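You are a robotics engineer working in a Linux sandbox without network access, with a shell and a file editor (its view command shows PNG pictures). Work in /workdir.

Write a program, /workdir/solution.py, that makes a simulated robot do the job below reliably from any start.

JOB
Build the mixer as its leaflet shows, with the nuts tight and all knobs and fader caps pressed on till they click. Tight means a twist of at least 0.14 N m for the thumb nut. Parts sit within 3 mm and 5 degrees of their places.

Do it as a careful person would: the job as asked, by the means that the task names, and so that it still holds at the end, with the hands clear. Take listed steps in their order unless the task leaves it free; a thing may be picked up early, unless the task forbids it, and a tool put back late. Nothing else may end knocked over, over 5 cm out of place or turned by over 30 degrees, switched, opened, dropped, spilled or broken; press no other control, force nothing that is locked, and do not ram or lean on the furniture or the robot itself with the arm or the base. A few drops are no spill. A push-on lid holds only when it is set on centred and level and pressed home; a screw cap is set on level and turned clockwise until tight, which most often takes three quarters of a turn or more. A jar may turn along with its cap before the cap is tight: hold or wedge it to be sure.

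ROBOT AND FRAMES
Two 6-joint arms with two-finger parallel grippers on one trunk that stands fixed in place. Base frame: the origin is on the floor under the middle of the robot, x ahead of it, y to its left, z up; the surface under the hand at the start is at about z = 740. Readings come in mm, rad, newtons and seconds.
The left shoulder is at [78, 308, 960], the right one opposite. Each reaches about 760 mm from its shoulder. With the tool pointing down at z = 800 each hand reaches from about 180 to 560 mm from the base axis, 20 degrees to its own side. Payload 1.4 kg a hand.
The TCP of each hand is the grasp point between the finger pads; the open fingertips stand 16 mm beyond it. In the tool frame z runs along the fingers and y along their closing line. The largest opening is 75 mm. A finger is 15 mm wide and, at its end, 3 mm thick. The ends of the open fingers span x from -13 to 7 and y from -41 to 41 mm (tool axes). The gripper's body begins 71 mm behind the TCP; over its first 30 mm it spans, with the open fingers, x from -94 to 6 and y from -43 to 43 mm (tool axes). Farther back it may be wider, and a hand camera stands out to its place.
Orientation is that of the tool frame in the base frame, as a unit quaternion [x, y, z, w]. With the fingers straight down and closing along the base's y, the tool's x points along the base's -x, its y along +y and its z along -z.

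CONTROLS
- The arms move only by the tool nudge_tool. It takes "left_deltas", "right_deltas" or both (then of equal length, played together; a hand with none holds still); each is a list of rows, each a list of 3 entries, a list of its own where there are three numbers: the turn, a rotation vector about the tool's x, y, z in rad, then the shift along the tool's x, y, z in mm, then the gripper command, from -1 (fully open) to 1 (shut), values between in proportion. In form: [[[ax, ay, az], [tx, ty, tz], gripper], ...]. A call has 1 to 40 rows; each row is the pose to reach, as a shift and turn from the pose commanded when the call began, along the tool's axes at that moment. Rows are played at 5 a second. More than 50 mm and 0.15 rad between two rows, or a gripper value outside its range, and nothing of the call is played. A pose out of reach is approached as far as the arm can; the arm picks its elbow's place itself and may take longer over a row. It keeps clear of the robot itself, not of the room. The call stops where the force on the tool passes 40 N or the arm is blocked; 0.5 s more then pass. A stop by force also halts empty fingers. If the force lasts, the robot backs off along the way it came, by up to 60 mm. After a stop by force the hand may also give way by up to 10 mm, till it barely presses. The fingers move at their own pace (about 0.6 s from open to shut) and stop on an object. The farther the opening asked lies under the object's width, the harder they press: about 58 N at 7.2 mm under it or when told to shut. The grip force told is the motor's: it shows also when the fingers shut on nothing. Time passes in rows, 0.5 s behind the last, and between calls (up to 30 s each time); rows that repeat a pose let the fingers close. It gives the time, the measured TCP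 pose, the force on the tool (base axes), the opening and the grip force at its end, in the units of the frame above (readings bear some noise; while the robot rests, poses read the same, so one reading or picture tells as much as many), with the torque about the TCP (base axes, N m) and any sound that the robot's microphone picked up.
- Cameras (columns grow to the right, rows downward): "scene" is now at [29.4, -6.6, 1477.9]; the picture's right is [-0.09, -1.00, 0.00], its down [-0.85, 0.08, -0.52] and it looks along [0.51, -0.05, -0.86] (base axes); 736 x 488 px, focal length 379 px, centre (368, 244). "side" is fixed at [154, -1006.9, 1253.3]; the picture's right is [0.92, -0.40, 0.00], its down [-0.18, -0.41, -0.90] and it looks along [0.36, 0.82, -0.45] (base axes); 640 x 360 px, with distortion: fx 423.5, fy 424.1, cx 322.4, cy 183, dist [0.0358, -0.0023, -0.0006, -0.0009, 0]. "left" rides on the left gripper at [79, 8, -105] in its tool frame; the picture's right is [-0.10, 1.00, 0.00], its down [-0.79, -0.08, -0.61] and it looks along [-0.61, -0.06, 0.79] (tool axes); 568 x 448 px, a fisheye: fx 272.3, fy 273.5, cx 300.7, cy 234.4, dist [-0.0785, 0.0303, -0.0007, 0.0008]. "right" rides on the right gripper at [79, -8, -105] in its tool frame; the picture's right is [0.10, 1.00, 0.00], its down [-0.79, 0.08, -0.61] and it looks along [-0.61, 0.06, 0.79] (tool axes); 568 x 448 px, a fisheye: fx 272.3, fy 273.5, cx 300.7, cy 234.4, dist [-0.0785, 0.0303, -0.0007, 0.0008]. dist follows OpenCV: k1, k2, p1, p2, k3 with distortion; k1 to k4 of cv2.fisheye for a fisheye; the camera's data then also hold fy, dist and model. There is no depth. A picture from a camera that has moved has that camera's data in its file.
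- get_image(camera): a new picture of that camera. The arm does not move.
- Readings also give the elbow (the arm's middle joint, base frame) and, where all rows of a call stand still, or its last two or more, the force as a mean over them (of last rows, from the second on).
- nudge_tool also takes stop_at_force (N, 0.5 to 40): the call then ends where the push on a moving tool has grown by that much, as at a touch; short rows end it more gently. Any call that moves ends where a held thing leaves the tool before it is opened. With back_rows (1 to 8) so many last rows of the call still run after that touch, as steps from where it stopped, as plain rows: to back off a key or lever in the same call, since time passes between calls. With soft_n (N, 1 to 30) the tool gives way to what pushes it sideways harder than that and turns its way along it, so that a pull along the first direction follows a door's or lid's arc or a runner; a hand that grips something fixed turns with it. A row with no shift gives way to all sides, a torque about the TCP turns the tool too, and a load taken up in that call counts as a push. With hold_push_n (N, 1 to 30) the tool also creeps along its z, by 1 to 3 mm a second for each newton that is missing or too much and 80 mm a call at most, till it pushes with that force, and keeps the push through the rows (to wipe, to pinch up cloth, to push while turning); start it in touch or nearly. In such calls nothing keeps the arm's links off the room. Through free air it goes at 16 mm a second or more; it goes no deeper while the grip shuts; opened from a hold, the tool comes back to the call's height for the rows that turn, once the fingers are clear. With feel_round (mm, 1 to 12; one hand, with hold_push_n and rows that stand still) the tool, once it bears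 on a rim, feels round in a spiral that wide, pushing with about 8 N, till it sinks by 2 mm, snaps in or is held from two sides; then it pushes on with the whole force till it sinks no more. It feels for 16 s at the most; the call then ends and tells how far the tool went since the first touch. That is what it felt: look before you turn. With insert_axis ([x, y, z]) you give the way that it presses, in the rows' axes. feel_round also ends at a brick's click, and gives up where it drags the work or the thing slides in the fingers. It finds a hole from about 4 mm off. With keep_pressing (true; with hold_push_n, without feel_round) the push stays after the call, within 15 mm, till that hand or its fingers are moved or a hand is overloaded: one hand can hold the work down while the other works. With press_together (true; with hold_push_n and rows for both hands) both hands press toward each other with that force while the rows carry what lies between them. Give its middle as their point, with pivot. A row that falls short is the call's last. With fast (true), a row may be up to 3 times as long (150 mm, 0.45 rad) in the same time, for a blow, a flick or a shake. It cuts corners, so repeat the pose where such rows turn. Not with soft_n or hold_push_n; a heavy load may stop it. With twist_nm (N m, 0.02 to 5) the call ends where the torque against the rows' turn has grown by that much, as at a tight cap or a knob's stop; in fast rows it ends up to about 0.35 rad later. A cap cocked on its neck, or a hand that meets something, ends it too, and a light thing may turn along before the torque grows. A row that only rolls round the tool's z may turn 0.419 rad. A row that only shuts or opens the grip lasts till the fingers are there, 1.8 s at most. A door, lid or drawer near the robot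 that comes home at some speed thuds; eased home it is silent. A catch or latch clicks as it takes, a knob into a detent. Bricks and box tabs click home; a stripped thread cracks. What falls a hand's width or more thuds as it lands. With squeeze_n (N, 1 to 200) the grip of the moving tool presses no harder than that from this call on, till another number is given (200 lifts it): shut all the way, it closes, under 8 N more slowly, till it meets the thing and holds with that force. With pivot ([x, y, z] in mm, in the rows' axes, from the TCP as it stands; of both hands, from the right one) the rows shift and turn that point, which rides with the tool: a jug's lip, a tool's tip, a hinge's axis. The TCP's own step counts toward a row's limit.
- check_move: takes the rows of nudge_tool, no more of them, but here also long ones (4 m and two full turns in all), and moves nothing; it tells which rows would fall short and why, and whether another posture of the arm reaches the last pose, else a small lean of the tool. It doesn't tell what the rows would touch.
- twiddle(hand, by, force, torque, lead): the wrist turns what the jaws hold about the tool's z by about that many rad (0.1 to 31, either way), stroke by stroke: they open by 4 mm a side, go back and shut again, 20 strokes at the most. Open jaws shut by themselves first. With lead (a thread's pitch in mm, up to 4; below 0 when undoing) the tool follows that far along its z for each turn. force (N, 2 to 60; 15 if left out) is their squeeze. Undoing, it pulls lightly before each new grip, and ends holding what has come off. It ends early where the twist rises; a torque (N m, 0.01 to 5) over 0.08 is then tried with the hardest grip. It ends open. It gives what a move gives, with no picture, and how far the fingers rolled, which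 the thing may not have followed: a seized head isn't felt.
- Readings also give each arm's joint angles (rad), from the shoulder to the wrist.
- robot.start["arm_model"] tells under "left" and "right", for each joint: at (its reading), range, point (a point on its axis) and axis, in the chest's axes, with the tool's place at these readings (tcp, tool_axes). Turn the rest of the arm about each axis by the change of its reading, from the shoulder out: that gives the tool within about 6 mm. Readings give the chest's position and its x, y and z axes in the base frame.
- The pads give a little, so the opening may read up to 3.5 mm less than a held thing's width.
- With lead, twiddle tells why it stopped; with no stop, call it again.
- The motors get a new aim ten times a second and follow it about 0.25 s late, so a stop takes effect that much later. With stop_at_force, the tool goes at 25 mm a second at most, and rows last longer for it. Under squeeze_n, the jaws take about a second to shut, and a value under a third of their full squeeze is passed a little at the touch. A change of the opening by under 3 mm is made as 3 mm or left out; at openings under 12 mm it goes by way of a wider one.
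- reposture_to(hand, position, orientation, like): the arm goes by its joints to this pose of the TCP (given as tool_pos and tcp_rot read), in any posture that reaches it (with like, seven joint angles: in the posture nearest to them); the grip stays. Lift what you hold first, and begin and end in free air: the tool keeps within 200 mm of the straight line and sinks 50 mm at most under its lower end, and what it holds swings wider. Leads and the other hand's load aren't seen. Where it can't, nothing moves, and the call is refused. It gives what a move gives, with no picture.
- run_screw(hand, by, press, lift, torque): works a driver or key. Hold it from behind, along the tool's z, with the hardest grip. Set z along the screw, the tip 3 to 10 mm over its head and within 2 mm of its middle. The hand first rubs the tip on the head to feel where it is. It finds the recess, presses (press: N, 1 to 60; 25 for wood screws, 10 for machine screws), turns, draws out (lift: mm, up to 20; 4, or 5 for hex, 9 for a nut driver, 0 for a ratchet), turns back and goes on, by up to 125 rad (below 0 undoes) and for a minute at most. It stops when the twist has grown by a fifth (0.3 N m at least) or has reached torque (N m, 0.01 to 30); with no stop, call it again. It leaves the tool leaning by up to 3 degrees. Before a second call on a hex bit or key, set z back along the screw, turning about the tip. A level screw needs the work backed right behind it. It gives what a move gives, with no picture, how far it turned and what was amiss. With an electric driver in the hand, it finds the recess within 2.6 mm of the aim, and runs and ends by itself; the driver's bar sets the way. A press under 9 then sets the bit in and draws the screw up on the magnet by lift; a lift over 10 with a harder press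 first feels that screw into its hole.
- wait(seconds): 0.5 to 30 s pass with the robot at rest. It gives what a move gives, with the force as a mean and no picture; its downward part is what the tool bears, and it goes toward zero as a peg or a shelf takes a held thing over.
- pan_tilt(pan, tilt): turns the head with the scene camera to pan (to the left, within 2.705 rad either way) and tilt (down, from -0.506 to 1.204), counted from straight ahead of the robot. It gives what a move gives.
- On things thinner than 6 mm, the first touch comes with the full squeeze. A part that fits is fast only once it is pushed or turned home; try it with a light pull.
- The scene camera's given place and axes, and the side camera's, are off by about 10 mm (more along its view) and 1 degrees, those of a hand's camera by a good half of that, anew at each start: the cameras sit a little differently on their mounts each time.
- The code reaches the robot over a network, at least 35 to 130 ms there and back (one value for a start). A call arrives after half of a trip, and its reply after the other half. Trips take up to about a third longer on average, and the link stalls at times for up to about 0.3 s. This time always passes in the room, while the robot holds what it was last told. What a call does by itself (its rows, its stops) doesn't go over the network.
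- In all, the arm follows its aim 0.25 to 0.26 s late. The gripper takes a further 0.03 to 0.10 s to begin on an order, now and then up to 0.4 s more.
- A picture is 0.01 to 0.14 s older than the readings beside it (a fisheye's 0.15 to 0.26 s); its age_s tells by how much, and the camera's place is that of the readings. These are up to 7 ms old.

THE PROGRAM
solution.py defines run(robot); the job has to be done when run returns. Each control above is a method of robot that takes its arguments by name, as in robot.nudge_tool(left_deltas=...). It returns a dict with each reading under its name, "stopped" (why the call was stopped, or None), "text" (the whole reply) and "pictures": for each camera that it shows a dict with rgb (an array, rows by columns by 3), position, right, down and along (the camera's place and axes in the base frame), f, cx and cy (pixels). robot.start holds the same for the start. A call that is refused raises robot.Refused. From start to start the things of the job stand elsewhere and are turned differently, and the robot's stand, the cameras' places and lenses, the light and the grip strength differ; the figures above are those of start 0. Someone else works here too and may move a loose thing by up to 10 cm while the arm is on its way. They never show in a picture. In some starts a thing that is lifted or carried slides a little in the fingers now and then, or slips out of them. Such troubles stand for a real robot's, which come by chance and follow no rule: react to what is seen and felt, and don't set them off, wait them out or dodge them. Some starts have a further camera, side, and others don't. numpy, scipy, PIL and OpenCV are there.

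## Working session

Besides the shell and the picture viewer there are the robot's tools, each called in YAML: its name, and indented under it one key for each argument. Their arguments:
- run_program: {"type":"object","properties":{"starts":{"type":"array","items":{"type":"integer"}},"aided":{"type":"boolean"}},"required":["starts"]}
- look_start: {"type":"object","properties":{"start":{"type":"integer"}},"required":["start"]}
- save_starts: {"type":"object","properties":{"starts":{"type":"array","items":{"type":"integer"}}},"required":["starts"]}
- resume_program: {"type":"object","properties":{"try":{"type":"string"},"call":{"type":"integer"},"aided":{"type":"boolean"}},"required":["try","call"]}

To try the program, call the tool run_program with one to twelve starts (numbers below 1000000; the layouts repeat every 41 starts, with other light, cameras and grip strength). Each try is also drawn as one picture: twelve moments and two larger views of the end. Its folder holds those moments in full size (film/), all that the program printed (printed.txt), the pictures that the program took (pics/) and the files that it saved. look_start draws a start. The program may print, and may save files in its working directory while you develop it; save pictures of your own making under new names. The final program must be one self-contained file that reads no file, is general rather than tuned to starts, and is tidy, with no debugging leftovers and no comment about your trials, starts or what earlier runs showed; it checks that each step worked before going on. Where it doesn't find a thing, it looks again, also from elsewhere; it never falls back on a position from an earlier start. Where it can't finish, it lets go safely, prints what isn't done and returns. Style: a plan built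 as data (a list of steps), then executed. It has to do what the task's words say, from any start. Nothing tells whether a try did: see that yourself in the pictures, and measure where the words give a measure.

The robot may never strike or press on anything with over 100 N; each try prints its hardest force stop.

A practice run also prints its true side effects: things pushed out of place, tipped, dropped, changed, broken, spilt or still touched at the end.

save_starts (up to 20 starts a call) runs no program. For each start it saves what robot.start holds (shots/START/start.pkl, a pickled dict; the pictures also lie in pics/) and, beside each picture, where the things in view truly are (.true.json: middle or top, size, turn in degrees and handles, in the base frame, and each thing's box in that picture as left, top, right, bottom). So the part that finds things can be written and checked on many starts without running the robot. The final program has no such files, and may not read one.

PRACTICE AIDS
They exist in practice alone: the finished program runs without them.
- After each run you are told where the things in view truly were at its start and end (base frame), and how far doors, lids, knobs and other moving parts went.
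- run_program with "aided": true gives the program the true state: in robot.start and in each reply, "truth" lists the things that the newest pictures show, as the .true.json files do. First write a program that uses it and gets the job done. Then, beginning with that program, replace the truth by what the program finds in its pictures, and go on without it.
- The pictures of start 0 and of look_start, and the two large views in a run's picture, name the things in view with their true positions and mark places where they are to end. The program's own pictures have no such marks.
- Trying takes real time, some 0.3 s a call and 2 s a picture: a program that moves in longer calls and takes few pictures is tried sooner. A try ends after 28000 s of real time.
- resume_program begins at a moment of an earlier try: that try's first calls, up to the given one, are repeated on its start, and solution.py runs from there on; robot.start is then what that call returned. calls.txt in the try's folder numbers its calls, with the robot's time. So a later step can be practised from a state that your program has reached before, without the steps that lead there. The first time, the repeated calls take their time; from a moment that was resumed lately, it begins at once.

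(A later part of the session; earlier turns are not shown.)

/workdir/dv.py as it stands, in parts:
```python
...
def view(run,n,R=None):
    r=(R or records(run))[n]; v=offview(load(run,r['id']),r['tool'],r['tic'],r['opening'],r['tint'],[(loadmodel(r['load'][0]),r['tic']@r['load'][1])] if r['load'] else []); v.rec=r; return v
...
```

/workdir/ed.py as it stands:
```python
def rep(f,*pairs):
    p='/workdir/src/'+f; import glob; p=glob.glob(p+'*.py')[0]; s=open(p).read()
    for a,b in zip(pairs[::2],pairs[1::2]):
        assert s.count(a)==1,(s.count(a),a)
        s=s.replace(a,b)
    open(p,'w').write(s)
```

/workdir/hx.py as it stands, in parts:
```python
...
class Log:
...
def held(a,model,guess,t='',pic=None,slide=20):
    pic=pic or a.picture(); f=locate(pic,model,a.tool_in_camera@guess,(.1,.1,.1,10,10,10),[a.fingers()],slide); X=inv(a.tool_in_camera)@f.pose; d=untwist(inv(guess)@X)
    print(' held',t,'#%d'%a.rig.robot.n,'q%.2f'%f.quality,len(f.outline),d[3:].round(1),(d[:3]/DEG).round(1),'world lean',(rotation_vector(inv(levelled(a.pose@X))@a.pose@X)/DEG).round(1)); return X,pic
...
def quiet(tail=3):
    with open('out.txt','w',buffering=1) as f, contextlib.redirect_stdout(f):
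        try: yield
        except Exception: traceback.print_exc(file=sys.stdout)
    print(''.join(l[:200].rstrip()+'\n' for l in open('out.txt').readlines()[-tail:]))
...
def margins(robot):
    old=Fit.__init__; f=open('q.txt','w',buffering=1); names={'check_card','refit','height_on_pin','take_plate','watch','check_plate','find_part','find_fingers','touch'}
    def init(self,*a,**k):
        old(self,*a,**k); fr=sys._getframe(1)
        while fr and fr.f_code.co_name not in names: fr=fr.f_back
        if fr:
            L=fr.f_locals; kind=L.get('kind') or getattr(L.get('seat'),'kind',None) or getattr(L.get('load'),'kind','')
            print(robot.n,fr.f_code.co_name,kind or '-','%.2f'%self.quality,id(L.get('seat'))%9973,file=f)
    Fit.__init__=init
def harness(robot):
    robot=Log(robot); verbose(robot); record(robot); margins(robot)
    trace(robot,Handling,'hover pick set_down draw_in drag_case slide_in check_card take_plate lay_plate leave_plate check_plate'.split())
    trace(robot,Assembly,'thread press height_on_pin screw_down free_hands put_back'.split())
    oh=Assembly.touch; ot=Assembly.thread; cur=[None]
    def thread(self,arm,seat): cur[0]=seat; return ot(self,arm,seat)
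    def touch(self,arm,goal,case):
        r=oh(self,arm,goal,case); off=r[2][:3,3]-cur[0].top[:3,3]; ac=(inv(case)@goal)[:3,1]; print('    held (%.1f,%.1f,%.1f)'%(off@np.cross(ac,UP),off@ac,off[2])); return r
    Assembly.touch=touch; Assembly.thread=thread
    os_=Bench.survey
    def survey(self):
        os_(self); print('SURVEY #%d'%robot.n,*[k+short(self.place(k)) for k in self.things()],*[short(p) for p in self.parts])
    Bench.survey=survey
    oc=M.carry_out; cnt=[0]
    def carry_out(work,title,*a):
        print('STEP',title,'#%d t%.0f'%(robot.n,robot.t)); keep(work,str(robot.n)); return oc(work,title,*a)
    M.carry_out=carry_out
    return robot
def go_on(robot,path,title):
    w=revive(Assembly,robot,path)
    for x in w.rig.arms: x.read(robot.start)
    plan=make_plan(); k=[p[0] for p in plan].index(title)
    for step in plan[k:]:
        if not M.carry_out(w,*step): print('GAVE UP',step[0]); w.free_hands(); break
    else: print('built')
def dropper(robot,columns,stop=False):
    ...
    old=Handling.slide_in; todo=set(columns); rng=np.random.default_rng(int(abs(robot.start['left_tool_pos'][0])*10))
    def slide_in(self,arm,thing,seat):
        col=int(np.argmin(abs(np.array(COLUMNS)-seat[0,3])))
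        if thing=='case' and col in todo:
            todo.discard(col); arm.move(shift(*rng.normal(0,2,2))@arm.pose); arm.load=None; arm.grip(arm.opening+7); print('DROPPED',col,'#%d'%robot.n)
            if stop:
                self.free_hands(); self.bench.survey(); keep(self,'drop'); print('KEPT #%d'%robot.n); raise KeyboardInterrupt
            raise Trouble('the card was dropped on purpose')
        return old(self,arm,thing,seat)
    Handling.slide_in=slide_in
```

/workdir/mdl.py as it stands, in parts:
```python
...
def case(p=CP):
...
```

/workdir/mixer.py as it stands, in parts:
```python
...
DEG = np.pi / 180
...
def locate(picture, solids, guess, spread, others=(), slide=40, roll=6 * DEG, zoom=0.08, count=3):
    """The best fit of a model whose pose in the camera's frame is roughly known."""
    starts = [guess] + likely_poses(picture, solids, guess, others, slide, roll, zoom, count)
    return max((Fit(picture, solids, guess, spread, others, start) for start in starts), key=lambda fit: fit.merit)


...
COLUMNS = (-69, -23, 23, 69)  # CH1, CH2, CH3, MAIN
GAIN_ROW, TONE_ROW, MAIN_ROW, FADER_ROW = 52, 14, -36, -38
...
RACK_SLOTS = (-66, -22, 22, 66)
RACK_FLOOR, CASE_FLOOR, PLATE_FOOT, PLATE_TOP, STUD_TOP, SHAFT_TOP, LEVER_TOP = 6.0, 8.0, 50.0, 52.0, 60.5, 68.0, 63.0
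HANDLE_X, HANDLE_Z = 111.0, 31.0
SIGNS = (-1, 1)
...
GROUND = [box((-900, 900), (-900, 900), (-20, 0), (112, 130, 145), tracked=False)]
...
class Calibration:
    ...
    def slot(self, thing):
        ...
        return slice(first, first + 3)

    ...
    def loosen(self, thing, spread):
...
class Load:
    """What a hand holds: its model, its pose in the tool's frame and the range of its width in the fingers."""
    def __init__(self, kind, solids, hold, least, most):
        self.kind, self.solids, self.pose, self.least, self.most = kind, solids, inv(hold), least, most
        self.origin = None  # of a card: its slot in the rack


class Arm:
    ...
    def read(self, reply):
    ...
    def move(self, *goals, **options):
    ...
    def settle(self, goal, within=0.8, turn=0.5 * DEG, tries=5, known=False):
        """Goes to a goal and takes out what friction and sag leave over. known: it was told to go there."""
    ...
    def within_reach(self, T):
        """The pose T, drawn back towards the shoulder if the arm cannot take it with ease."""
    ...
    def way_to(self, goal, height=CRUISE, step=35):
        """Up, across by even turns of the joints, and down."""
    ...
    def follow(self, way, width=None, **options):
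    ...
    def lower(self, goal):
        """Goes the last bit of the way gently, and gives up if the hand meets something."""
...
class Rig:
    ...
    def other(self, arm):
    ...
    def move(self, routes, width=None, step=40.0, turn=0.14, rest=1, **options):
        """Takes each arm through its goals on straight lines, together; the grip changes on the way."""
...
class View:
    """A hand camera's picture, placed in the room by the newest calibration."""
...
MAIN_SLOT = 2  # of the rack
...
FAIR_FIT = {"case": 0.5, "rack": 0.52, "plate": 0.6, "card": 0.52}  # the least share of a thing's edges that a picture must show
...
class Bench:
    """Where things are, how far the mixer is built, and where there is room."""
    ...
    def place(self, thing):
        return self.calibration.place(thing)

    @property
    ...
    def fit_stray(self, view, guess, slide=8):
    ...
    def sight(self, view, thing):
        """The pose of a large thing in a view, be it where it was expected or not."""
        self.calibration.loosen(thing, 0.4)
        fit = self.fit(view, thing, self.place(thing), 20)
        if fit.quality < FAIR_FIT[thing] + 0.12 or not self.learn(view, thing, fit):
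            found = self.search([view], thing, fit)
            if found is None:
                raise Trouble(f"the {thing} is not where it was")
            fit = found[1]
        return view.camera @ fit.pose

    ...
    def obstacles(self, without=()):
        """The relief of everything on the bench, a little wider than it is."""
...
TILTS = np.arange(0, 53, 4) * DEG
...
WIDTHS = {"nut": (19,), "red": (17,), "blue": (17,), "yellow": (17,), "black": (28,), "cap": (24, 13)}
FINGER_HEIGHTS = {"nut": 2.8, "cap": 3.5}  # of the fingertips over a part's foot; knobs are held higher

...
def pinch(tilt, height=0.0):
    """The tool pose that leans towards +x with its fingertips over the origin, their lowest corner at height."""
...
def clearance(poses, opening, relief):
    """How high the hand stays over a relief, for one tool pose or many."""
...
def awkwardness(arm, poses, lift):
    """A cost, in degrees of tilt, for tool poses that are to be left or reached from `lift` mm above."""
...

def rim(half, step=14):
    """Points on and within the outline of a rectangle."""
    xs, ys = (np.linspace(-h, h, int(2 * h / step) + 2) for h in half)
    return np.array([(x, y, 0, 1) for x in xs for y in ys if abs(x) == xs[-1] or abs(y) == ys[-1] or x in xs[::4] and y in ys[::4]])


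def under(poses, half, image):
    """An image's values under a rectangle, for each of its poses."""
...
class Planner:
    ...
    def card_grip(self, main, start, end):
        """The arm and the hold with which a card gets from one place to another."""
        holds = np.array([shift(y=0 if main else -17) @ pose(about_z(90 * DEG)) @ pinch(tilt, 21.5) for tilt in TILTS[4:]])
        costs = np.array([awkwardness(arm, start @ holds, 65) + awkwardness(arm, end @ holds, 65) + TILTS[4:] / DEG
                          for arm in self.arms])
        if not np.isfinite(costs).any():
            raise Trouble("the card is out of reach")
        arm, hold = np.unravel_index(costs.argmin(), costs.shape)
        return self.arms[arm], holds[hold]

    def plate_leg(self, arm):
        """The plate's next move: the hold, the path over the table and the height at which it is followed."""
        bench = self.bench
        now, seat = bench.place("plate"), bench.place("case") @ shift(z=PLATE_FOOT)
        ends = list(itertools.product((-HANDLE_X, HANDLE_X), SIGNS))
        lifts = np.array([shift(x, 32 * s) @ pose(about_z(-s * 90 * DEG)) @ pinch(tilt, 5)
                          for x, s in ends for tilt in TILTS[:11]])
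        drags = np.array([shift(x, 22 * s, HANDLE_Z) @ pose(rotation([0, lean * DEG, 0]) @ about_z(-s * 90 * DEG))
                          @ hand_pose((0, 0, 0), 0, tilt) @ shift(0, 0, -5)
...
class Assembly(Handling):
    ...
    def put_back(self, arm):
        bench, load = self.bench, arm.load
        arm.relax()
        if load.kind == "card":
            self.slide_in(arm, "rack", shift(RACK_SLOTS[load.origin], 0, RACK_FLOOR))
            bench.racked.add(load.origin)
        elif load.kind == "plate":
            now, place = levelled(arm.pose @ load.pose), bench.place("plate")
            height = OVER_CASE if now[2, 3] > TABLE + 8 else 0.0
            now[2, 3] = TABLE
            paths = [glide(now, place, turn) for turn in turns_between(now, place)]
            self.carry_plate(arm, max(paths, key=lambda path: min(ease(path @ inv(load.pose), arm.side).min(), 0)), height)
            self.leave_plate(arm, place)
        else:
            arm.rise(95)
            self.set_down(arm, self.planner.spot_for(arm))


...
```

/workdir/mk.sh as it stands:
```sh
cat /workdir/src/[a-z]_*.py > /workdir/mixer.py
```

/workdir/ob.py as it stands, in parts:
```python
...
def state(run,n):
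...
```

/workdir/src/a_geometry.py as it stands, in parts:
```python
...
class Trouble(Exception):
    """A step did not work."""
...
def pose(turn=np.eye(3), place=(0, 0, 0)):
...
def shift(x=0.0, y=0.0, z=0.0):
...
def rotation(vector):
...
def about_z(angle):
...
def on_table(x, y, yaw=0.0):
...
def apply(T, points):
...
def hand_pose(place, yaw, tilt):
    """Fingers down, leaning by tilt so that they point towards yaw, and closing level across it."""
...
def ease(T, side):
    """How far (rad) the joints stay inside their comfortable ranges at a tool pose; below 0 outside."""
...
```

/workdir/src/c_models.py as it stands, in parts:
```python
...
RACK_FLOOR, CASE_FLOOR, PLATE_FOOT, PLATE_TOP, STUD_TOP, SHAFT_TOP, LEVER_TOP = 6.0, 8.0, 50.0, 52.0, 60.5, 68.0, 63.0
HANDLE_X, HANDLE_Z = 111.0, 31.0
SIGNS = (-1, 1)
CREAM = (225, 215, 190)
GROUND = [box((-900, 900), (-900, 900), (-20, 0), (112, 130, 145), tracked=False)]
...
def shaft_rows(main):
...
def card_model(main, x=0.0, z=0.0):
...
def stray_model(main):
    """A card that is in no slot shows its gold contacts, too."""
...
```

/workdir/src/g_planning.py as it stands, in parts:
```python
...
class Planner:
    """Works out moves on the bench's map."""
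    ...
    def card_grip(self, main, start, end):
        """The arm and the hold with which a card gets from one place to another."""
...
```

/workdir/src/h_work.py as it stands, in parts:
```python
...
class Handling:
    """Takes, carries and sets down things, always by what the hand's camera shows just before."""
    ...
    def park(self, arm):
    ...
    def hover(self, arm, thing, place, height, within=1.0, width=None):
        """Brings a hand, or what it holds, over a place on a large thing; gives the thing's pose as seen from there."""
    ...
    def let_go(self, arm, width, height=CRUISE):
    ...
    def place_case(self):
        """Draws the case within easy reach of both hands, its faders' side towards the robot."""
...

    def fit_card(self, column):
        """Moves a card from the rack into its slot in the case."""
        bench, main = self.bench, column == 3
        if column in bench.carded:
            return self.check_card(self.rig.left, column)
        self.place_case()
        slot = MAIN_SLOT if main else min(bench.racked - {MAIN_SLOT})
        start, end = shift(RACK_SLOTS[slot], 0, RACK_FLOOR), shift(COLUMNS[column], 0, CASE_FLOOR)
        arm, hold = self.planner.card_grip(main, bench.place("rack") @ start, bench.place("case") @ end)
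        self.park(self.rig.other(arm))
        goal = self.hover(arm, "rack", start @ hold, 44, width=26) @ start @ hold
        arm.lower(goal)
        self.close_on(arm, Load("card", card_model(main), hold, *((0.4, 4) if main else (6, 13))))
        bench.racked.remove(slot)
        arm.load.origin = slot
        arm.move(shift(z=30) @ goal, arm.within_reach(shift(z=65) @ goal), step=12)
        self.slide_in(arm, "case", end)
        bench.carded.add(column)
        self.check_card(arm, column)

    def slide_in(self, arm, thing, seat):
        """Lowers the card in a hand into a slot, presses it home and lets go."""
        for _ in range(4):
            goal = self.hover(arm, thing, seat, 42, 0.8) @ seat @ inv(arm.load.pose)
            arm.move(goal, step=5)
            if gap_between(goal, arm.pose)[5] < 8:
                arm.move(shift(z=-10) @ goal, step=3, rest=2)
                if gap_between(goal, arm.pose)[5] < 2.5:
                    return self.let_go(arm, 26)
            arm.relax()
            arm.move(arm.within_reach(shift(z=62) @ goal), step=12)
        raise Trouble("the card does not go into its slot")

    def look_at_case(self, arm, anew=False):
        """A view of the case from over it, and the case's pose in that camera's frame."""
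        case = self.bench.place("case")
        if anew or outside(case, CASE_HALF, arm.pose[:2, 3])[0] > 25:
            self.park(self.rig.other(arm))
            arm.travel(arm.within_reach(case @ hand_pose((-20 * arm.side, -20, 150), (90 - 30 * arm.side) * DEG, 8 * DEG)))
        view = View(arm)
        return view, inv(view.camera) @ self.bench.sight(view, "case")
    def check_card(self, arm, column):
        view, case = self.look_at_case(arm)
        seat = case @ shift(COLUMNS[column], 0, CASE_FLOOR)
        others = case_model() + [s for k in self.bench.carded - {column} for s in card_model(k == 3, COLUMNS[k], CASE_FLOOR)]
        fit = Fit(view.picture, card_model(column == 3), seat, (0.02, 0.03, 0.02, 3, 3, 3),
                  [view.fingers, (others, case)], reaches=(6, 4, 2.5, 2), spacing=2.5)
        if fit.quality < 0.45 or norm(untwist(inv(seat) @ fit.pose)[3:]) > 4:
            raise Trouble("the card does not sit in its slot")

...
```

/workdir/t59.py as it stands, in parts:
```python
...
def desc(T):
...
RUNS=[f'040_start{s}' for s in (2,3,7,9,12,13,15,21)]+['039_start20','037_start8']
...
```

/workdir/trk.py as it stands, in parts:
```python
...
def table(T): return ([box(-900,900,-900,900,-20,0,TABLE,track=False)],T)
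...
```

```bash
cd /workdir; python3 - <<'E'
from ed import rep
rep('f','''        return self.calibration.place(thing)
''','''        return self.stray if thing == "card" else self.calibration.place(thing)
''','''        self.calibration.loosen(thing, 0.4)
''','''        if thing == "card":
            fit = self.fit_stray(view, self.stray, 20)
            if fit.quality < FAIR_FIT[thing]:
                raise Trouble("the card is not where it was")
            self.stray = view.camera @ fit.pose
            return self.stray
        self.calibration.loosen(thing, 0.4)
''')
rep('g','''def rim(half, step=14):''','''def face_holds(main):
    """Holds on a card's two faces from above, in which it can be pushed into a slot."""
    return np.array([shift(y=0 if main else -17) @ pose(about_z(90 * DEG)) @ pinch(tilt, 21.5) for tilt in TILTS[4:]])


def pin_holds(main):
    """Holds on a card's shafts and lever, which can be had when it lies flat, and a cost for each."""
    pins = [(y, 53) for y in shaft_rows(main)] + [(FADER_ROW, 50)] * (not main)
    choices = list(itertools.product(pins, (0, 180), range(-40, 41, 10), (-90, -75, -60, -48, -41, 46, 52, 60, 75, 90, 105)))
    holds = [shift(0, *pin) @ hand_pose((0, 0, 0), (half + skew) * DEG, tilt * DEG) @ shift(-1.2, 0, -12.5)
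             for pin, half, skew, tilt in choices]
    return np.array(holds), np.array([abs(skew) + abs(y) / 4 for (y, _), _, skew, _ in choices])


def rim(half, step=14):''','''        holds = np.array([shift(y=0 if main else -17) @ pose(about_z(90 * DEG)) @ pinch(tilt, 21.5) for tilt in TILTS[4:]])
''','''        holds = face_holds(main)
''','''    def plate_leg(self, arm):''','''    def stray_leg(self, end):
        """A stray card's next move on its way to `end`: the arm, the hold, and where it is set down, if it must be.

        A fallen card is taken by a pin and stood on its foot; if no hand can do that where it lies, it is first laid elsewhere.
        """
        bench, relief, options = self.bench, self.bench.obstacles(["card"]), []
        now, faces, (pins, effort) = bench.stray, face_holds(bench.main_is_out), pin_holds(bench.main_is_out)

        def costs(arm, places, holds, opening):
            rows = awkwardness(arm, places[:, None] @ holds, 40)
            for place, row in zip(places, rows):
                usable = np.isfinite(row)
                row[usable] += np.where(clearance(place @ holds[usable], opening, relief) > -2.5, 0, np.inf)
            return rows

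        for arm in self.arms:
            finish = awkwardness(arm, end @ faces, 65) + TILTS[4:] / DEG
            direct = costs(arm, now[None], faces, 22)[0] + finish
            options.append((direct.min(), arm, faces[direct.argmin()], None))
            first = costs(arm, now[None], pins, PIN_OPENING)[0] + effort
            if np.isfinite(direct.min()) or not np.isfinite(first.min()):
                continue
            spots = np.array([on_table(x, y * arm.side, yaw * DEG)
                              for x in range(340, 700, 40) for y in range(140, 700, 40) for yaw in range(0, 360, 20)])
            spots = spots[(under(spots, (55, 100), relief) == 0).all(-1) & under(spots, (55, 90), bench.table).all(-1)]
            steep, usable = pins[:, 2, 2] < -0.6, np.isfinite(first)
            standing = costs(arm, spots, pins[steep], PIN_OPENING) + (costs(arm, spots, faces, 26) + finish).min(1)[:, None]
            spot, hold = np.unravel_index((standing + first[steep]).argmin(), standing.shape)
            options.append((200 + standing[spot, hold] + first[steep][hold], arm, pins[steep][hold], spots[spot]))
            beds = spots @ shift(z=CARD_LYING) @ pose(rotation([0, np.copysign(90 * DEG, -now[2, 0]), 0])) @ shift(z=-30)
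            onward = (costs(arm, beds, pins[steep], PIN_OPENING) + standing.min(0) + 3 * effort[steep]).min(1)
            lying = costs(arm, beds, pins[usable], PIN_OPENING) + first[usable] + onward[:, None]
            bed, hold = np.unravel_index(lying.argmin(), lying.shape)
            options.append((250 + lying[bed, hold], arm, pins[usable][hold], beds[bed]))
        cost, *leg = min(options, key=lambda option: option[0])
        if not np.isfinite(cost):
            raise Trouble("no hand can take the card where it lies")
        return leg

    def plate_leg(self, arm):''','''FINGER_HEIGHTS =''','''PIN_OPENING = 15.0  # of fingers that are to take a card by a shaft or its lever
FINGER_HEIGHTS =''')
rep('c','''HANDLE_X, HANDLE_Z = 111.0, 31.0
''','''HANDLE_X, HANDLE_Z = 111.0, 31.0
CARD_LYING = 6.0  # the height of a card's board when it lies flat
''')
E
sh mk.sh; cat > t62.py <<'E'
from t59 import *
def hd(h):
    tip=apply(h,(1.2,0,12.5)); d=h[:3,2]; return f'hold y{tip[1]:.0f} dir{d.round(2)} close{h[:3,1].round(2)}'
for run in RUNS:
    w=state(run,'found'); b=w.bench; end=b.place('case')@shift(COLUMNS[len(b.carded)],0,CASE_FLOOR); print(run,desc(b.stray))
    for k in range(4):
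        t=time.process_time()
        try: arm,h,rest=w.planner.stray_leg(end)
        except Trouble as e: print('   ',e); break
        T=b.stray@h; print('    %.1fs'%(time.process_time()-t),arm.name,hd(h),'tilt %.0f'%(np.arccos(-T[2,2])/DEG),'ease %.2f'%ease(T,arm.side),'->',rest is not None and desc(rest))
        if rest is None: break
        b.stray=rest
E
python3 t62.py
```

```text
040_start2 [593. 344. 774.] yaw,pitch,roll [-87.   0.   0.]
    0.1s left hold y-18 dir[ 0.    0.28 -0.96] close[-1.  0.  0.] tilt 16 ease 0.30 -> False
040_start3 [604. 472. 757.] yaw,pitch,roll [-117.   10.  -86.]
    0.3s left hold y-38 dir[-0.97  0.    0.26] close[-0. -1.  0.] tilt 22 ease 0.23 -> [460. 580. 746.] yaw,pitch,roll [-40.   0. -90.]
    0.4s left hold y14 dir[-0.79  0.   -0.62] close[-0. -1.  0.] tilt 38 ease 0.31 -> [460. 620. 770.] yaw,pitch,roll [-100.    0.    0.]
    0.0s left hold y-18 dir[ 0.    0.28 -0.96] close[-1.  0.  0.] tilt 16 ease 0.36 -> False
040_start7 [578. 360. 775.] yaw,pitch,roll [-93.   0.   2.]
    0.0s left hold y-18 dir[ 0.    0.28 -0.96] close[-1.  0.  0.] tilt 16 ease 0.43 -> False
040_start9 [493. 424. 788.] yaw,pitch,roll [-82.   0.  45.]
    0.4s left hold y14 dir[ 0.72  0.   -0.69] close[0. 1. 0.] tilt 1 ease 0.35 -> [580. 220. 770.] yaw,pitch,roll [-60.   0.   0.]
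    0.0s left hold y-18 dir[ 0.    0.28 -0.96] close[-1.  0.  0.] tilt 16 ease 0.28 -> False
040_start12 [489. 381. 749.] yaw,pitch,roll [-77.  -0. -88.]
    0.5s left hold y14 dir[-0.72  0.   -0.69] close[-0. -1.  0.] tilt 42 ease 0.24 -> [540. 460. 770.] yaw,pitch,roll [-120.    0.    0.]
    0.0s left hold y-18 dir[ 0.    0.28 -0.96] close[-1.  0.  0.] tilt 16 ease 0.42 -> False
040_start13 [634. 273. 774.] yaw,pitch,roll [-126.    0.  -82.]
    0.2s left hold y14 dir[-0.91  0.33  0.26] close[-0.34 -0.94  0.  ] tilt 31 ease 0.28 -> [500. 380. 746.] yaw,pitch,roll [-60.   0. -90.]
    0.2s left hold y-38 dir[-0.73  0.13 -0.67] close[0.17 0.98 0.  ] tilt 43 ease 0.52 -> [500. 420. 770.] yaw,pitch,roll [-80.   0.   0.]
    0.0s left hold y-18 dir[ 0.    0.28 -0.96] close[-1.  0.  0.] tilt 16 ease 0.88 -> False
040_start15 [581. 419. 796.] yaw,pitch,roll [-104.    0.    1.]
    0.0s left hold y-18 dir[ 0.    0.28 -0.96] close[-1.  0.  0.] tilt 16 ease 0.24 -> False
040_start21 [633. 417. 775.] yaw,pitch,roll [-76.  -0.   2.]
    0.0s left hold y-18 dir[ 0.    0.41 -0.91] close[-1.  0.  0.] tilt 24 ease 0.13 -> False
039_start20 [641. 217. 746.] yaw,pitch,roll [-69.   0.  90.]
    0.6s left hold y-38 dir[0.91 0.33 0.26] close[-0.34  0.94  0.  ] tilt 25 ease 0.44 -> [420. 540. 746.] yaw,pitch,roll [-60.   0.  90.]
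    0.7s left hold y14 dir[ 0.79  0.   -0.62] close[0. 1. 0.] tilt 38 ease 0.39 -> [500. 540. 770.] yaw,pitch,roll [-20.   0.   0.]
    0.0s left hold y-18 dir[ 0.    0.28 -0.96] close[-1.  0.  0.] tilt 16 ease 0.49 -> False
037_start8 [529. 431. 771.] yaw,pitch,roll [-91.  -2. -90.]
    0.6s left hold y-38 dir[-0.74  0.27 -0.62] close[-0.34 -0.94  0.  ] tilt 41 ease 0.04 -> [540. 540. 770.] yaw,pitch,roll [-100.    0.    0.]
    0.0s left hold y-18 dir[ 0.    0.28 -0.96] close[-1.  0.  0.] tilt 16 ease 0.18 -> False
```

```bash
cd /workdir; python3 - <<'E'
from ed import rep
import re
s=open('src/g_planning.py').read(); a=s.index('    def stray_leg(self, end):'); b=s.index('    def plate_leg(self, arm):')
s=s[:a]+'''    def card_rests(self, arm, relief):
        """The poses in which a card can stand on the table near an arm, and those in which it can lie on either face."""
        stands = np.array([on_table(x, y * arm.side, yaw * DEG)
                           for x in range(340, 700, 40) for y in range(140, 700, 40) for yaw in range(0, 360, 20)])
        stands = stands[(under(stands, (55, 100), relief) == 0).all(-1) & under(stands, (55, 90), self.bench.table).all(-1)]
        return stands, {s: stands @ pose(rotation([0, -s * 90 * DEG, 0]), (30 * s, 0, CARD_LYING)) for s in SIGNS}

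    def rest_for_card(self, arm):
        """A free place on the table where a hand can leave the card that it holds."""
        relief = self.bench.obstacles()
        stands, beds = self.card_rests(arm, relief)
        rests = np.vstack([stands, *beds.values()])
        costs = hold_costs(arm, rests, inv(arm.load.pose)[None], arm.opening + 12, relief)[:, 0]
        if not np.isfinite(costs).any():
            raise Trouble("there is no room to put the card down")
        return rests[costs.argmin()]

    def stray_leg(self, end):
        """A stray card's next move on its way to `end`: the arm, the hold, and where it is set down, if it must be.

        A fallen card is taken by a pin and stood on its foot; if no hand can do that where it lies, it is first laid elsewhere.
        """
        bench, relief, options = self.bench, self.bench.obstacles(["card"]), []
        now, faces, (pins, effort) = bench.stray, face_holds(bench.main_is_out), pin_holds(bench.main_is_out)
        for arm in self.arms:
            finish = awkwardness(arm, end @ faces, 65) + TILTS[4:] / DEG
            direct = hold_costs(arm, now[None], faces, 22, relief)[0] + finish
            options.append((direct.min(), arm, faces[direct.argmin()], None))
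            taking = hold_costs(arm, now[None], pins, PIN_OPENING, relief)[0] + effort
            steep, usable = pins[:, 2, 2] < -0.6, np.isfinite(taking)
            if np.isfinite(direct.min()) or not usable.any():
                continue
            stands, beds = self.card_rests(arm, relief)
            onward = (hold_costs(arm, stands, faces, 26, relief) + finish).min(1)
            standing = hold_costs(arm, stands, pins[steep], PIN_OPENING, relief) + onward[:, None]
            stand, hold = np.unravel_index((standing + taking[steep]).argmin(), standing.shape)
            options.append((200 + standing[stand, hold] + taking[steep][hold], arm, pins[steep][hold], stands[stand]))
            beds = beds[1 if now[2, 0] > 0 else -1]
            onward = (hold_costs(arm, beds, pins[steep], PIN_OPENING, relief) + standing.min(0) + 3 * effort[steep]).min(1)
            lying = hold_costs(arm, beds, pins[usable], PIN_OPENING, relief) + taking[usable] + onward[:, None]
            bed, hold = np.unravel_index(lying.argmin(), lying.shape)
            options.append((250 + lying[bed, hold], arm, pins[usable][hold], beds[bed]))
        cost, *leg = min(options, key=lambda option: option[0])
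        if not np.isfinite(cost):
            raise Trouble("no hand can take the card where it lies")
        return leg

'''+s[b:]
open('src/g_planning.py','w').write(s)
rep('g','''def rim(half, step=14):''','''def hold_costs(arm, places, holds, opening, relief):
    """The cost of each hold on a card at each place; the fingertips may bear on what it lies on."""
    rows = awkwardness(arm, places[:, None] @ holds, 40)
    for place, row in zip(places, rows):
        usable = np.isfinite(row)
        row[usable] += np.where(clearance(place @ holds[usable], opening, relief) > -2.5, 0, np.inf)
    return rows


def rim(half, step=14):''')
s=open('src/h_work.py').read(); a=s.index('    def fit_card(self, column):'); b=s.index('    def slide_in(')
s=s[:a]+'''    def fit_card(self, column):
        """Moves a card from the rack, or from wherever it has fallen, into its slot in the case."""
        bench, seat = self.bench, shift(COLUMNS[column], 0, CASE_FLOOR)
        if column in bench.carded:
            return self.check_card(self.rig.left, column)
        self.place_case()
        end = bench.place("case") @ seat
        arm = self.draw_card(column == 3, end) if bench.stray is None else self.recover_card(end)
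        self.slide_in(arm, seat)
        bench.carded.add(column)
        self.check_card(arm, column)

    def draw_card(self, main, end):
        """Takes the next card out of the rack; gives the arm that holds it."""
        bench = self.bench
        slot = MAIN_SLOT if main else min(bench.racked - {MAIN_SLOT})
        start = shift(RACK_SLOTS[slot], 0, RACK_FLOOR)
        arm, hold = self.planner.card_grip(main, bench.place("rack") @ start, end)
        self.park(self.rig.other(arm))
        goal = self.hover(arm, "rack", start @ hold, 44, width=26) @ start @ hold
        arm.lower(goal)
        self.close_on(arm, Load("card", card_model(main), hold, *CARD_WIDTHS[main]))
        bench.racked.remove(slot)
        self.lift_card(arm, goal)
        return arm

    def lift_card(self, arm, goal):
        arm.move(shift(z=30) @ goal, arm.within_reach(shift(z=65) @ goal), step=12)

    def recover_card(self, end):
        """Takes up a stray card, in several moves if need be, until an arm holds it by its faces; gives that arm."""
        bench, main = self.bench, self.bench.main_is_out
        for _ in range(5):
            arm, hold, rest = self.planner.stray_leg(end)
            height, opening, widths = (44, 22, CARD_WIDTHS[main]) if rest is None else (25, PIN_OPENING, (1, 10.5))
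            self.park(self.rig.other(arm))
            goal = self.hover(arm, "card", hold, height, width=opening) @ hold
            arm.lower(goal)
            self.close_on(arm, Load("card", card_model(main), hold, *widths))
            bench.stray = None
            self.lift_card(arm, goal)
            if rest is None:
                return arm
            self.rest_card(arm, rest)
        raise Trouble("the card cannot be stood up")

    def rest_card(self, arm, rest):
        """Stands or lays the card in a hand on the table."""
        load = arm.load
        arm.follow(arm.way_to(shift(z=25) @ rest @ inv(load.pose), 170))
        for _ in range(2):
            arm.settle(shift(z=25) @ rest @ inv(load.pose), 2, 0.7 * DEG, 4)
            view = View(arm)
            fit = locate(view.picture, stray_model(self.bench.main_is_out), view.held[0][1], (0.05, 0.05, 0.05, 3, 3, 3),
                         [view.fingers, (GROUND, inv(view.camera) @ on_table(0, 0))], 15)
            if fit.quality > FAIR_FIT["card"]:
                load.pose = inv(arm.tool_in_camera) @ fit.pose
        goal = rest @ inv(load.pose)
        arm.lower(shift(z=6) @ goal)
        arm.move(shift(z=-3) @ goal, step=3)
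        self.let_go(arm, arm.opening + 12)
        self.bench.stray = rest

'''+s[b:]
open('src/h_work.py','w').write(s)
rep('h','''    def slide_in(self, arm, thing, seat):
        """Lowers the card in a hand into a slot, presses it home and lets go."""
        for _ in range(4):
            goal = self.hover(arm, thing, seat, 42, 0.8)''','''    def slide_in(self, arm, seat):
        """Lowers the card in a hand into a slot of the case, presses it home and lets go."""
        for _ in range(4):
            goal = self.hover(arm, "case", seat, 42, 0.8)''','''            raise Trouble("the card does not sit in its slot")''','''            self.bench.carded.remove(column)
            raise Trouble("the card does not sit in its slot")''')
rep('g','''PIN_OPENING =''','''CARD_WIDTHS = {False: (6, 13), True: (0.4, 4)}  # what the fingers read on a channel card and on the main card
PIN_OPENING =''')
rep('i','''            self.slide_in(arm, "rack", shift(RACK_SLOTS[load.origin], 0, RACK_FLOOR))
            bench.racked.add(load.origin)
''','''            self.rest_card(arm, self.planner.rest_for_card(arm))
''')
rep('d','''        self.origin = None  # of a card: its slot in the rack
''','')
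E
python3 - <<'E'
s=open('/workdir/hx.py').read()
s=s.replace("def slide_in(self,arm,thing,seat):","def slide_in(self,arm,seat):").replace("if thing=='case' and col in todo:","if col in todo:").replace("return old(self,arm,thing,seat)","return old(self,arm,seat)")
s=s.replace("'hover pick set_down","'rest_card hover pick set_down")
s=s.replace("    os_=Bench.survey\n","""    os_=Bench.survey; ol=Planner.stray_leg; osi=Bench.sight
    def desc(T): return '%s ypr%s'%(apply(T,(0,0,30)).round(1),Rotation.from_matrix(T[:3,:3]).as_euler('ZXY',degrees=True).round(1))
    def leg(self,end):
        arm,h,rest=ol(self,end); T=self.bench.stray@h
        print('LEG #%d'%robot.n,desc(self.bench.stray),arm.name,'y%.0f'%apply(h,(1.2,0,12.5))[1],'dir',h[:3,2].round(2),'tilt%.0f'%(np.arccos(-T[2,2])/DEG),'->',rest is not None and desc(rest)); return arm,h,rest
    def sight(self,view,thing):
        r=osi(self,view,thing)
        if thing=='card': print('    see card #%d'%robot.n,desc(r))
        return r
    Planner.stray_leg=leg; Bench.sight=sight; ocl=Handling.close_on
    def close_on(self,arm,load):
        ocl(self,arm,load)
        if load.kind=='card': print('    grip #%d'%robot.n,arm.opening)
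    Handling.close_on=close_on
""")
s=s.replace("'find_fingers','touch'}","'find_fingers','touch','rest_card','fit_stray'}")
s=s.replace("def go_on(robot,path,title):","def go_on(robot,path,title,count=99):").replace("for step in plan[k:]:","for step in plan[k:k+count]:")
open('/workdir/hx.py','w').write(s)
E
sh mk.sh; cat > solution.py <<'E'
import sys; sys.path.insert(0,'/workdir')
from hx import *
def run(robot):
  with quiet(40):
    go_on(harness(robot),'/workdir/runs/040_start12/st_found.pkl','card of channel 1',1)
E
```

```text
(no output)
```

resume_program:
  try: "040_start12"
  call: 207
  aided: true

```text
start 12: the program ran to its end; ended at 428 s after 67 calls; force stops 0; side effects: none; picture: runs/041_start12/film.png
truly, at the start (base frame, mm): mixer case middle [557.0, -74.0, 770.0], turned -88.0 degrees; channel card middle [522.0, 289.0, 776.0], turned -85.0 degrees; channel card middle [534.0, 157.0, 776.0], turned -85.0 degrees; channel card middle [526.0, 245.0, 776.0], turned -85.0 degrees; main card middle [530.0, 201.0, 776.0], turned -85.0 degrees; faceplate middle [552.0, -402.0, 758.0], turned -111.0 degrees; thumb nut middle [377.0, 110.0, 746.0], turned -3.0 degrees; thumb nut middle [385.0, 226.0, 746.0], turned 6.0 degrees; thumb nut middle [425.0, -152.0, 746.0], turned 141.0 degrees; thumb nut middle [385.0, -428.0, 746.0], turned -53.0 degrees; red knob middle [328.0, -131.0, 749.0], turned -41.0 degrees; red knob middle [335.0, 232.0, 749.0], turned -178.0 degrees; red knob middle [344.0, -357.0, 749.0], turned 55.0 degrees; blue knob middle [379.0, 338.0, 749.0], turned 106.0 degrees; blue knob middle [347.0, 56.0, 749.0], turned 17.0 degrees; blue knob middle [391.0, 38.0, 749.0], turned 29.0 degrees
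truly, at the end (base frame, mm): mixer case middle [411.0, -37.0, 770.0], turned -96.0 degrees; channel card middle [417.0, 32.0, 778.0], turned -96.0 degrees; channel card middle [534.0, 157.0, 776.0], turned -85.0 degrees; channel card middle [526.0, 245.0, 776.0], turned -85.0 degrees; main card middle [530.0, 201.0, 776.0], turned -85.0 degrees; faceplate middle [552.0, -402.0, 758.0], turned -111.0 degrees; thumb nut middle [326.0, 293.0, 746.0], turned 22.0 degrees; thumb nut middle [385.0, 226.0, 746.0], turned 6.0 degrees; thumb nut middle [387.0, -251.0, 746.0], turned 67.0 degrees; thumb nut middle [385.0, -428.0, 746.0], turned -53.0 degrees; red knob middle [398.0, -313.0, 749.0], turned -70.0 degrees; red knob middle [335.0, 232.0, 749.0], turned -178.0 degrees; red knob middle [344.0, -357.0, 749.0], turned 55.0 degrees; blue knob middle [379.0, 338.0, 749.0], turned 106.0 degrees; blue knob middle [328.0, 350.0, 749.0], turned 77.0 degrees; blue knob middle [317.0, 179.0, 749.0], turned 28.0 degrees
ee rack l #24 q0.86 497  jump [-0.2  0.1] res [-0.3  1.3 -0.8] [ 0.1 -0.1  0. ]
    see rack l #24 q0.83 785  jump [-0.  0.] res [-0.3  0.9 -0.4] [ 0.2  0.  -0.1]
    see rack l #24 q0.83 749  jump [0. 0.] res [-0.2  0.1  0.1] [-0.1  0.1  0. ]
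    see rack l #24 q0.87 820  jump [ 0.1 -0.1] res [ 0.2  0.4 -0.1] [0.1 0.2 0.1]
    see rack l #24 q0.87 600  jump [-0.2  0. ] res [-0.8 -1.   0.5] [0. 0. 0.]
    see rack l #24 q0.84 639  jump [-0.1 -0. ] res [-0.2 -0.8  0.2] [0.  0.2 0. ]
    see rack r #24 q0.78 445  jump [0. 0.] res [ 0.4 -1.6  2.5] [0.2 0.1 0.1]
    see rack r #24 q0.80 444  jump [-0. -0.] res [ 0.7 -0.9  2.1] [ 0.2 -0.1 -0.1]
    see plate r #24 q0.90 236  jump [0.2 0. ] res [ 1.7 -1.1 -0.5] [-0.2  0.2  0. ]
    see plate r #24 q0.89 182  jump [0.1 0. ] res [ 1.   0.2 -0.2] [0.1 0.3 0. ]
    see plate r #24 q0.91 194  jump [0.1 0. ] res [-0.4 -0.1 -0.7] [ 0.2  0.2 -0. ]
    see plate r #24 q0.95 228  jump [-0.  0.] res [-0.9  0.7 -0.7] [0.1 0.2 0.3]
    see plate r #24 q0.92 232  jump [-0.1  0.1] res [-2.2 -0.2  0.6] [-0.1  0.2 -0.1]
    see plate r #24 q0.98 354  jump [0.1 0.2] res [-2.3  1.5 -0.2] [0.1 0.2 0.3]
SURVEY #24 case(412.5,-12.8,740.0;-91.7) rack(512.0,254.5,740.0;-80.9) plate(580.9,-368.2,740.0;-107.5) red(419,-289) cap(462,-245) nut(405,-228) cap(359,180) nut(370,250) yellow(360,-290) red(368,-33
LEG #24 [487.7 382.2 749.3] ypr[-76.6  -0.1 -87.4] left y14 dir [-0.74  0.   -0.67] tilt39 -> [380. 460. 770.] ypr[-80.   0.   0.]
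    see card #26 [489.1 384.5 747.4] ypr[-76.5   0.9 -89.3]
    see card #30 [489.4 383.8 747.9] ypr[-76.8   0.8 -88.7]
[24-30] hover L(op15.1) card (10.1,14.0,60.5;0.0) 25 -> (496.3,354.6,747.2;-77.6)
    grip #33 4.5
[34-47] rest_card L(op16.5) (380.0,460.0,740.0;-80.0) ->
LEG #47 [380. 460. 770.] ypr[-80.   0.   0.] left y-18 dir [ 0.    0.28 -0.96] tilt16 -> False
    see card #49 [380.2 462.7 771.5] ypr[-80.1   0.5   0.4]
    see card #52 [380.2 462.8 771.5] ypr[-80.1   0.5   0.1]
[47-52] hover L(op21.6) card (-0.0,-20.3,38.9;90.0) 44 -> (380.4,462.9,741.5;-80.1)
    grip #54 9.2
    see case l #57 q0.72 1160  jump [ 0.2 -0.1] res [ 0.7 -0.1  0.2] [0.1 0.3 0.1]
    see case l #61 q0.69 1127  jump [ 0.1 -0.3] res [-0.1 -0.9  0.9] [ 0.1  0.3 -0. ]
[55-61] hover L(op8.7) case (-69.0,0.0,8.0;0.0) 42 0.80 -> (412.7,-14.2,740.9;-91.7)
[55-66] slide_in L(op25.8) (-69.0,0.0,8.0;0.0) ->
    see case l #67 q0.68 1328  jump [ 0.1 -0.2] res [-0.5 -0.5  0.3] [-0.   0.3 -0.1]
[66-67] check_card L(op25.8) 0 ->
built
```

```bash
cd /workdir && ls && cat mk.sh && cat full.py && wc -l src/*.py && cat solution.py
```

```text
__pycache__
cal.pkl
crop.py
dv.py
ed.py
ev.py
exp1.py
full.py
gs.pkl
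gs2.pkl
hist.py
hx.py
ids.sh
kin.py
lg.py
lib.py
mdl.py
mixer.py
mk.sh
mont.py
nh.pkl
nutviews.pkl
o.sh
ob.py
pics
poses.pkl
poses2.pkl
runs
shots
show.py
sm.py
solution.py
src
start0
sv.py
t1.py
t10.py
t11.py
t12.py
t13.py
t14.py
t15.py
t16.py
t17.py
t18.py
t19.py
t2.py
t20.py
t21.py
t22.py
t23.py
t24.py
t25.py
t26.py
t27.py
t28.py
t29.py
t3.py
t30.py
t31.py
t32.py
t33.py
t34.py
t35.py
t36.py
t37.py
t38.py
t39.py
t4.py
t40.py
t41.py
t42.py
t43.py
t44.py
t45.py
t46.py
t47.py
t48.py
t49.py
t4b.py
t4c.py
t5.py
t50.py
t51.py
t52.py
t53.py
t54.py
t55.py
t56.py
t57.py
t58.py
t59.py
t6.py
t60.py
t61.py
t62.py
t7.py
t8.py
t9.py
touches.pkl
trk.py
truth.py
v
yb.pkl
cat /workdir/src/[a-z]_*.py > /workdir/mixer.py
import sys; sys.path.insert(0,'/workdir')
from hx import *
def run(robot):
  with quiet(1):
    M.run(harness(robot))
   158 src/a_geometry.py
   262 src/b_vision.py
   142 src/c_models.py
   276 src/d_rig.py
   182 src/e_views.py
   233 src/f_bench.py
   413 src/g_planning.py
   373 src/h_work.py
   205 src/i_parts.py
    47 src/j_plan.py
  2291 total
import sys; sys.path.insert(0,'/workdir')
from hx import *
def run(robot):
  with quiet(40):
    go_on(harness(robot),'/workdir/runs/040_start12/st_found.pkl','card of channel 1',1)
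```

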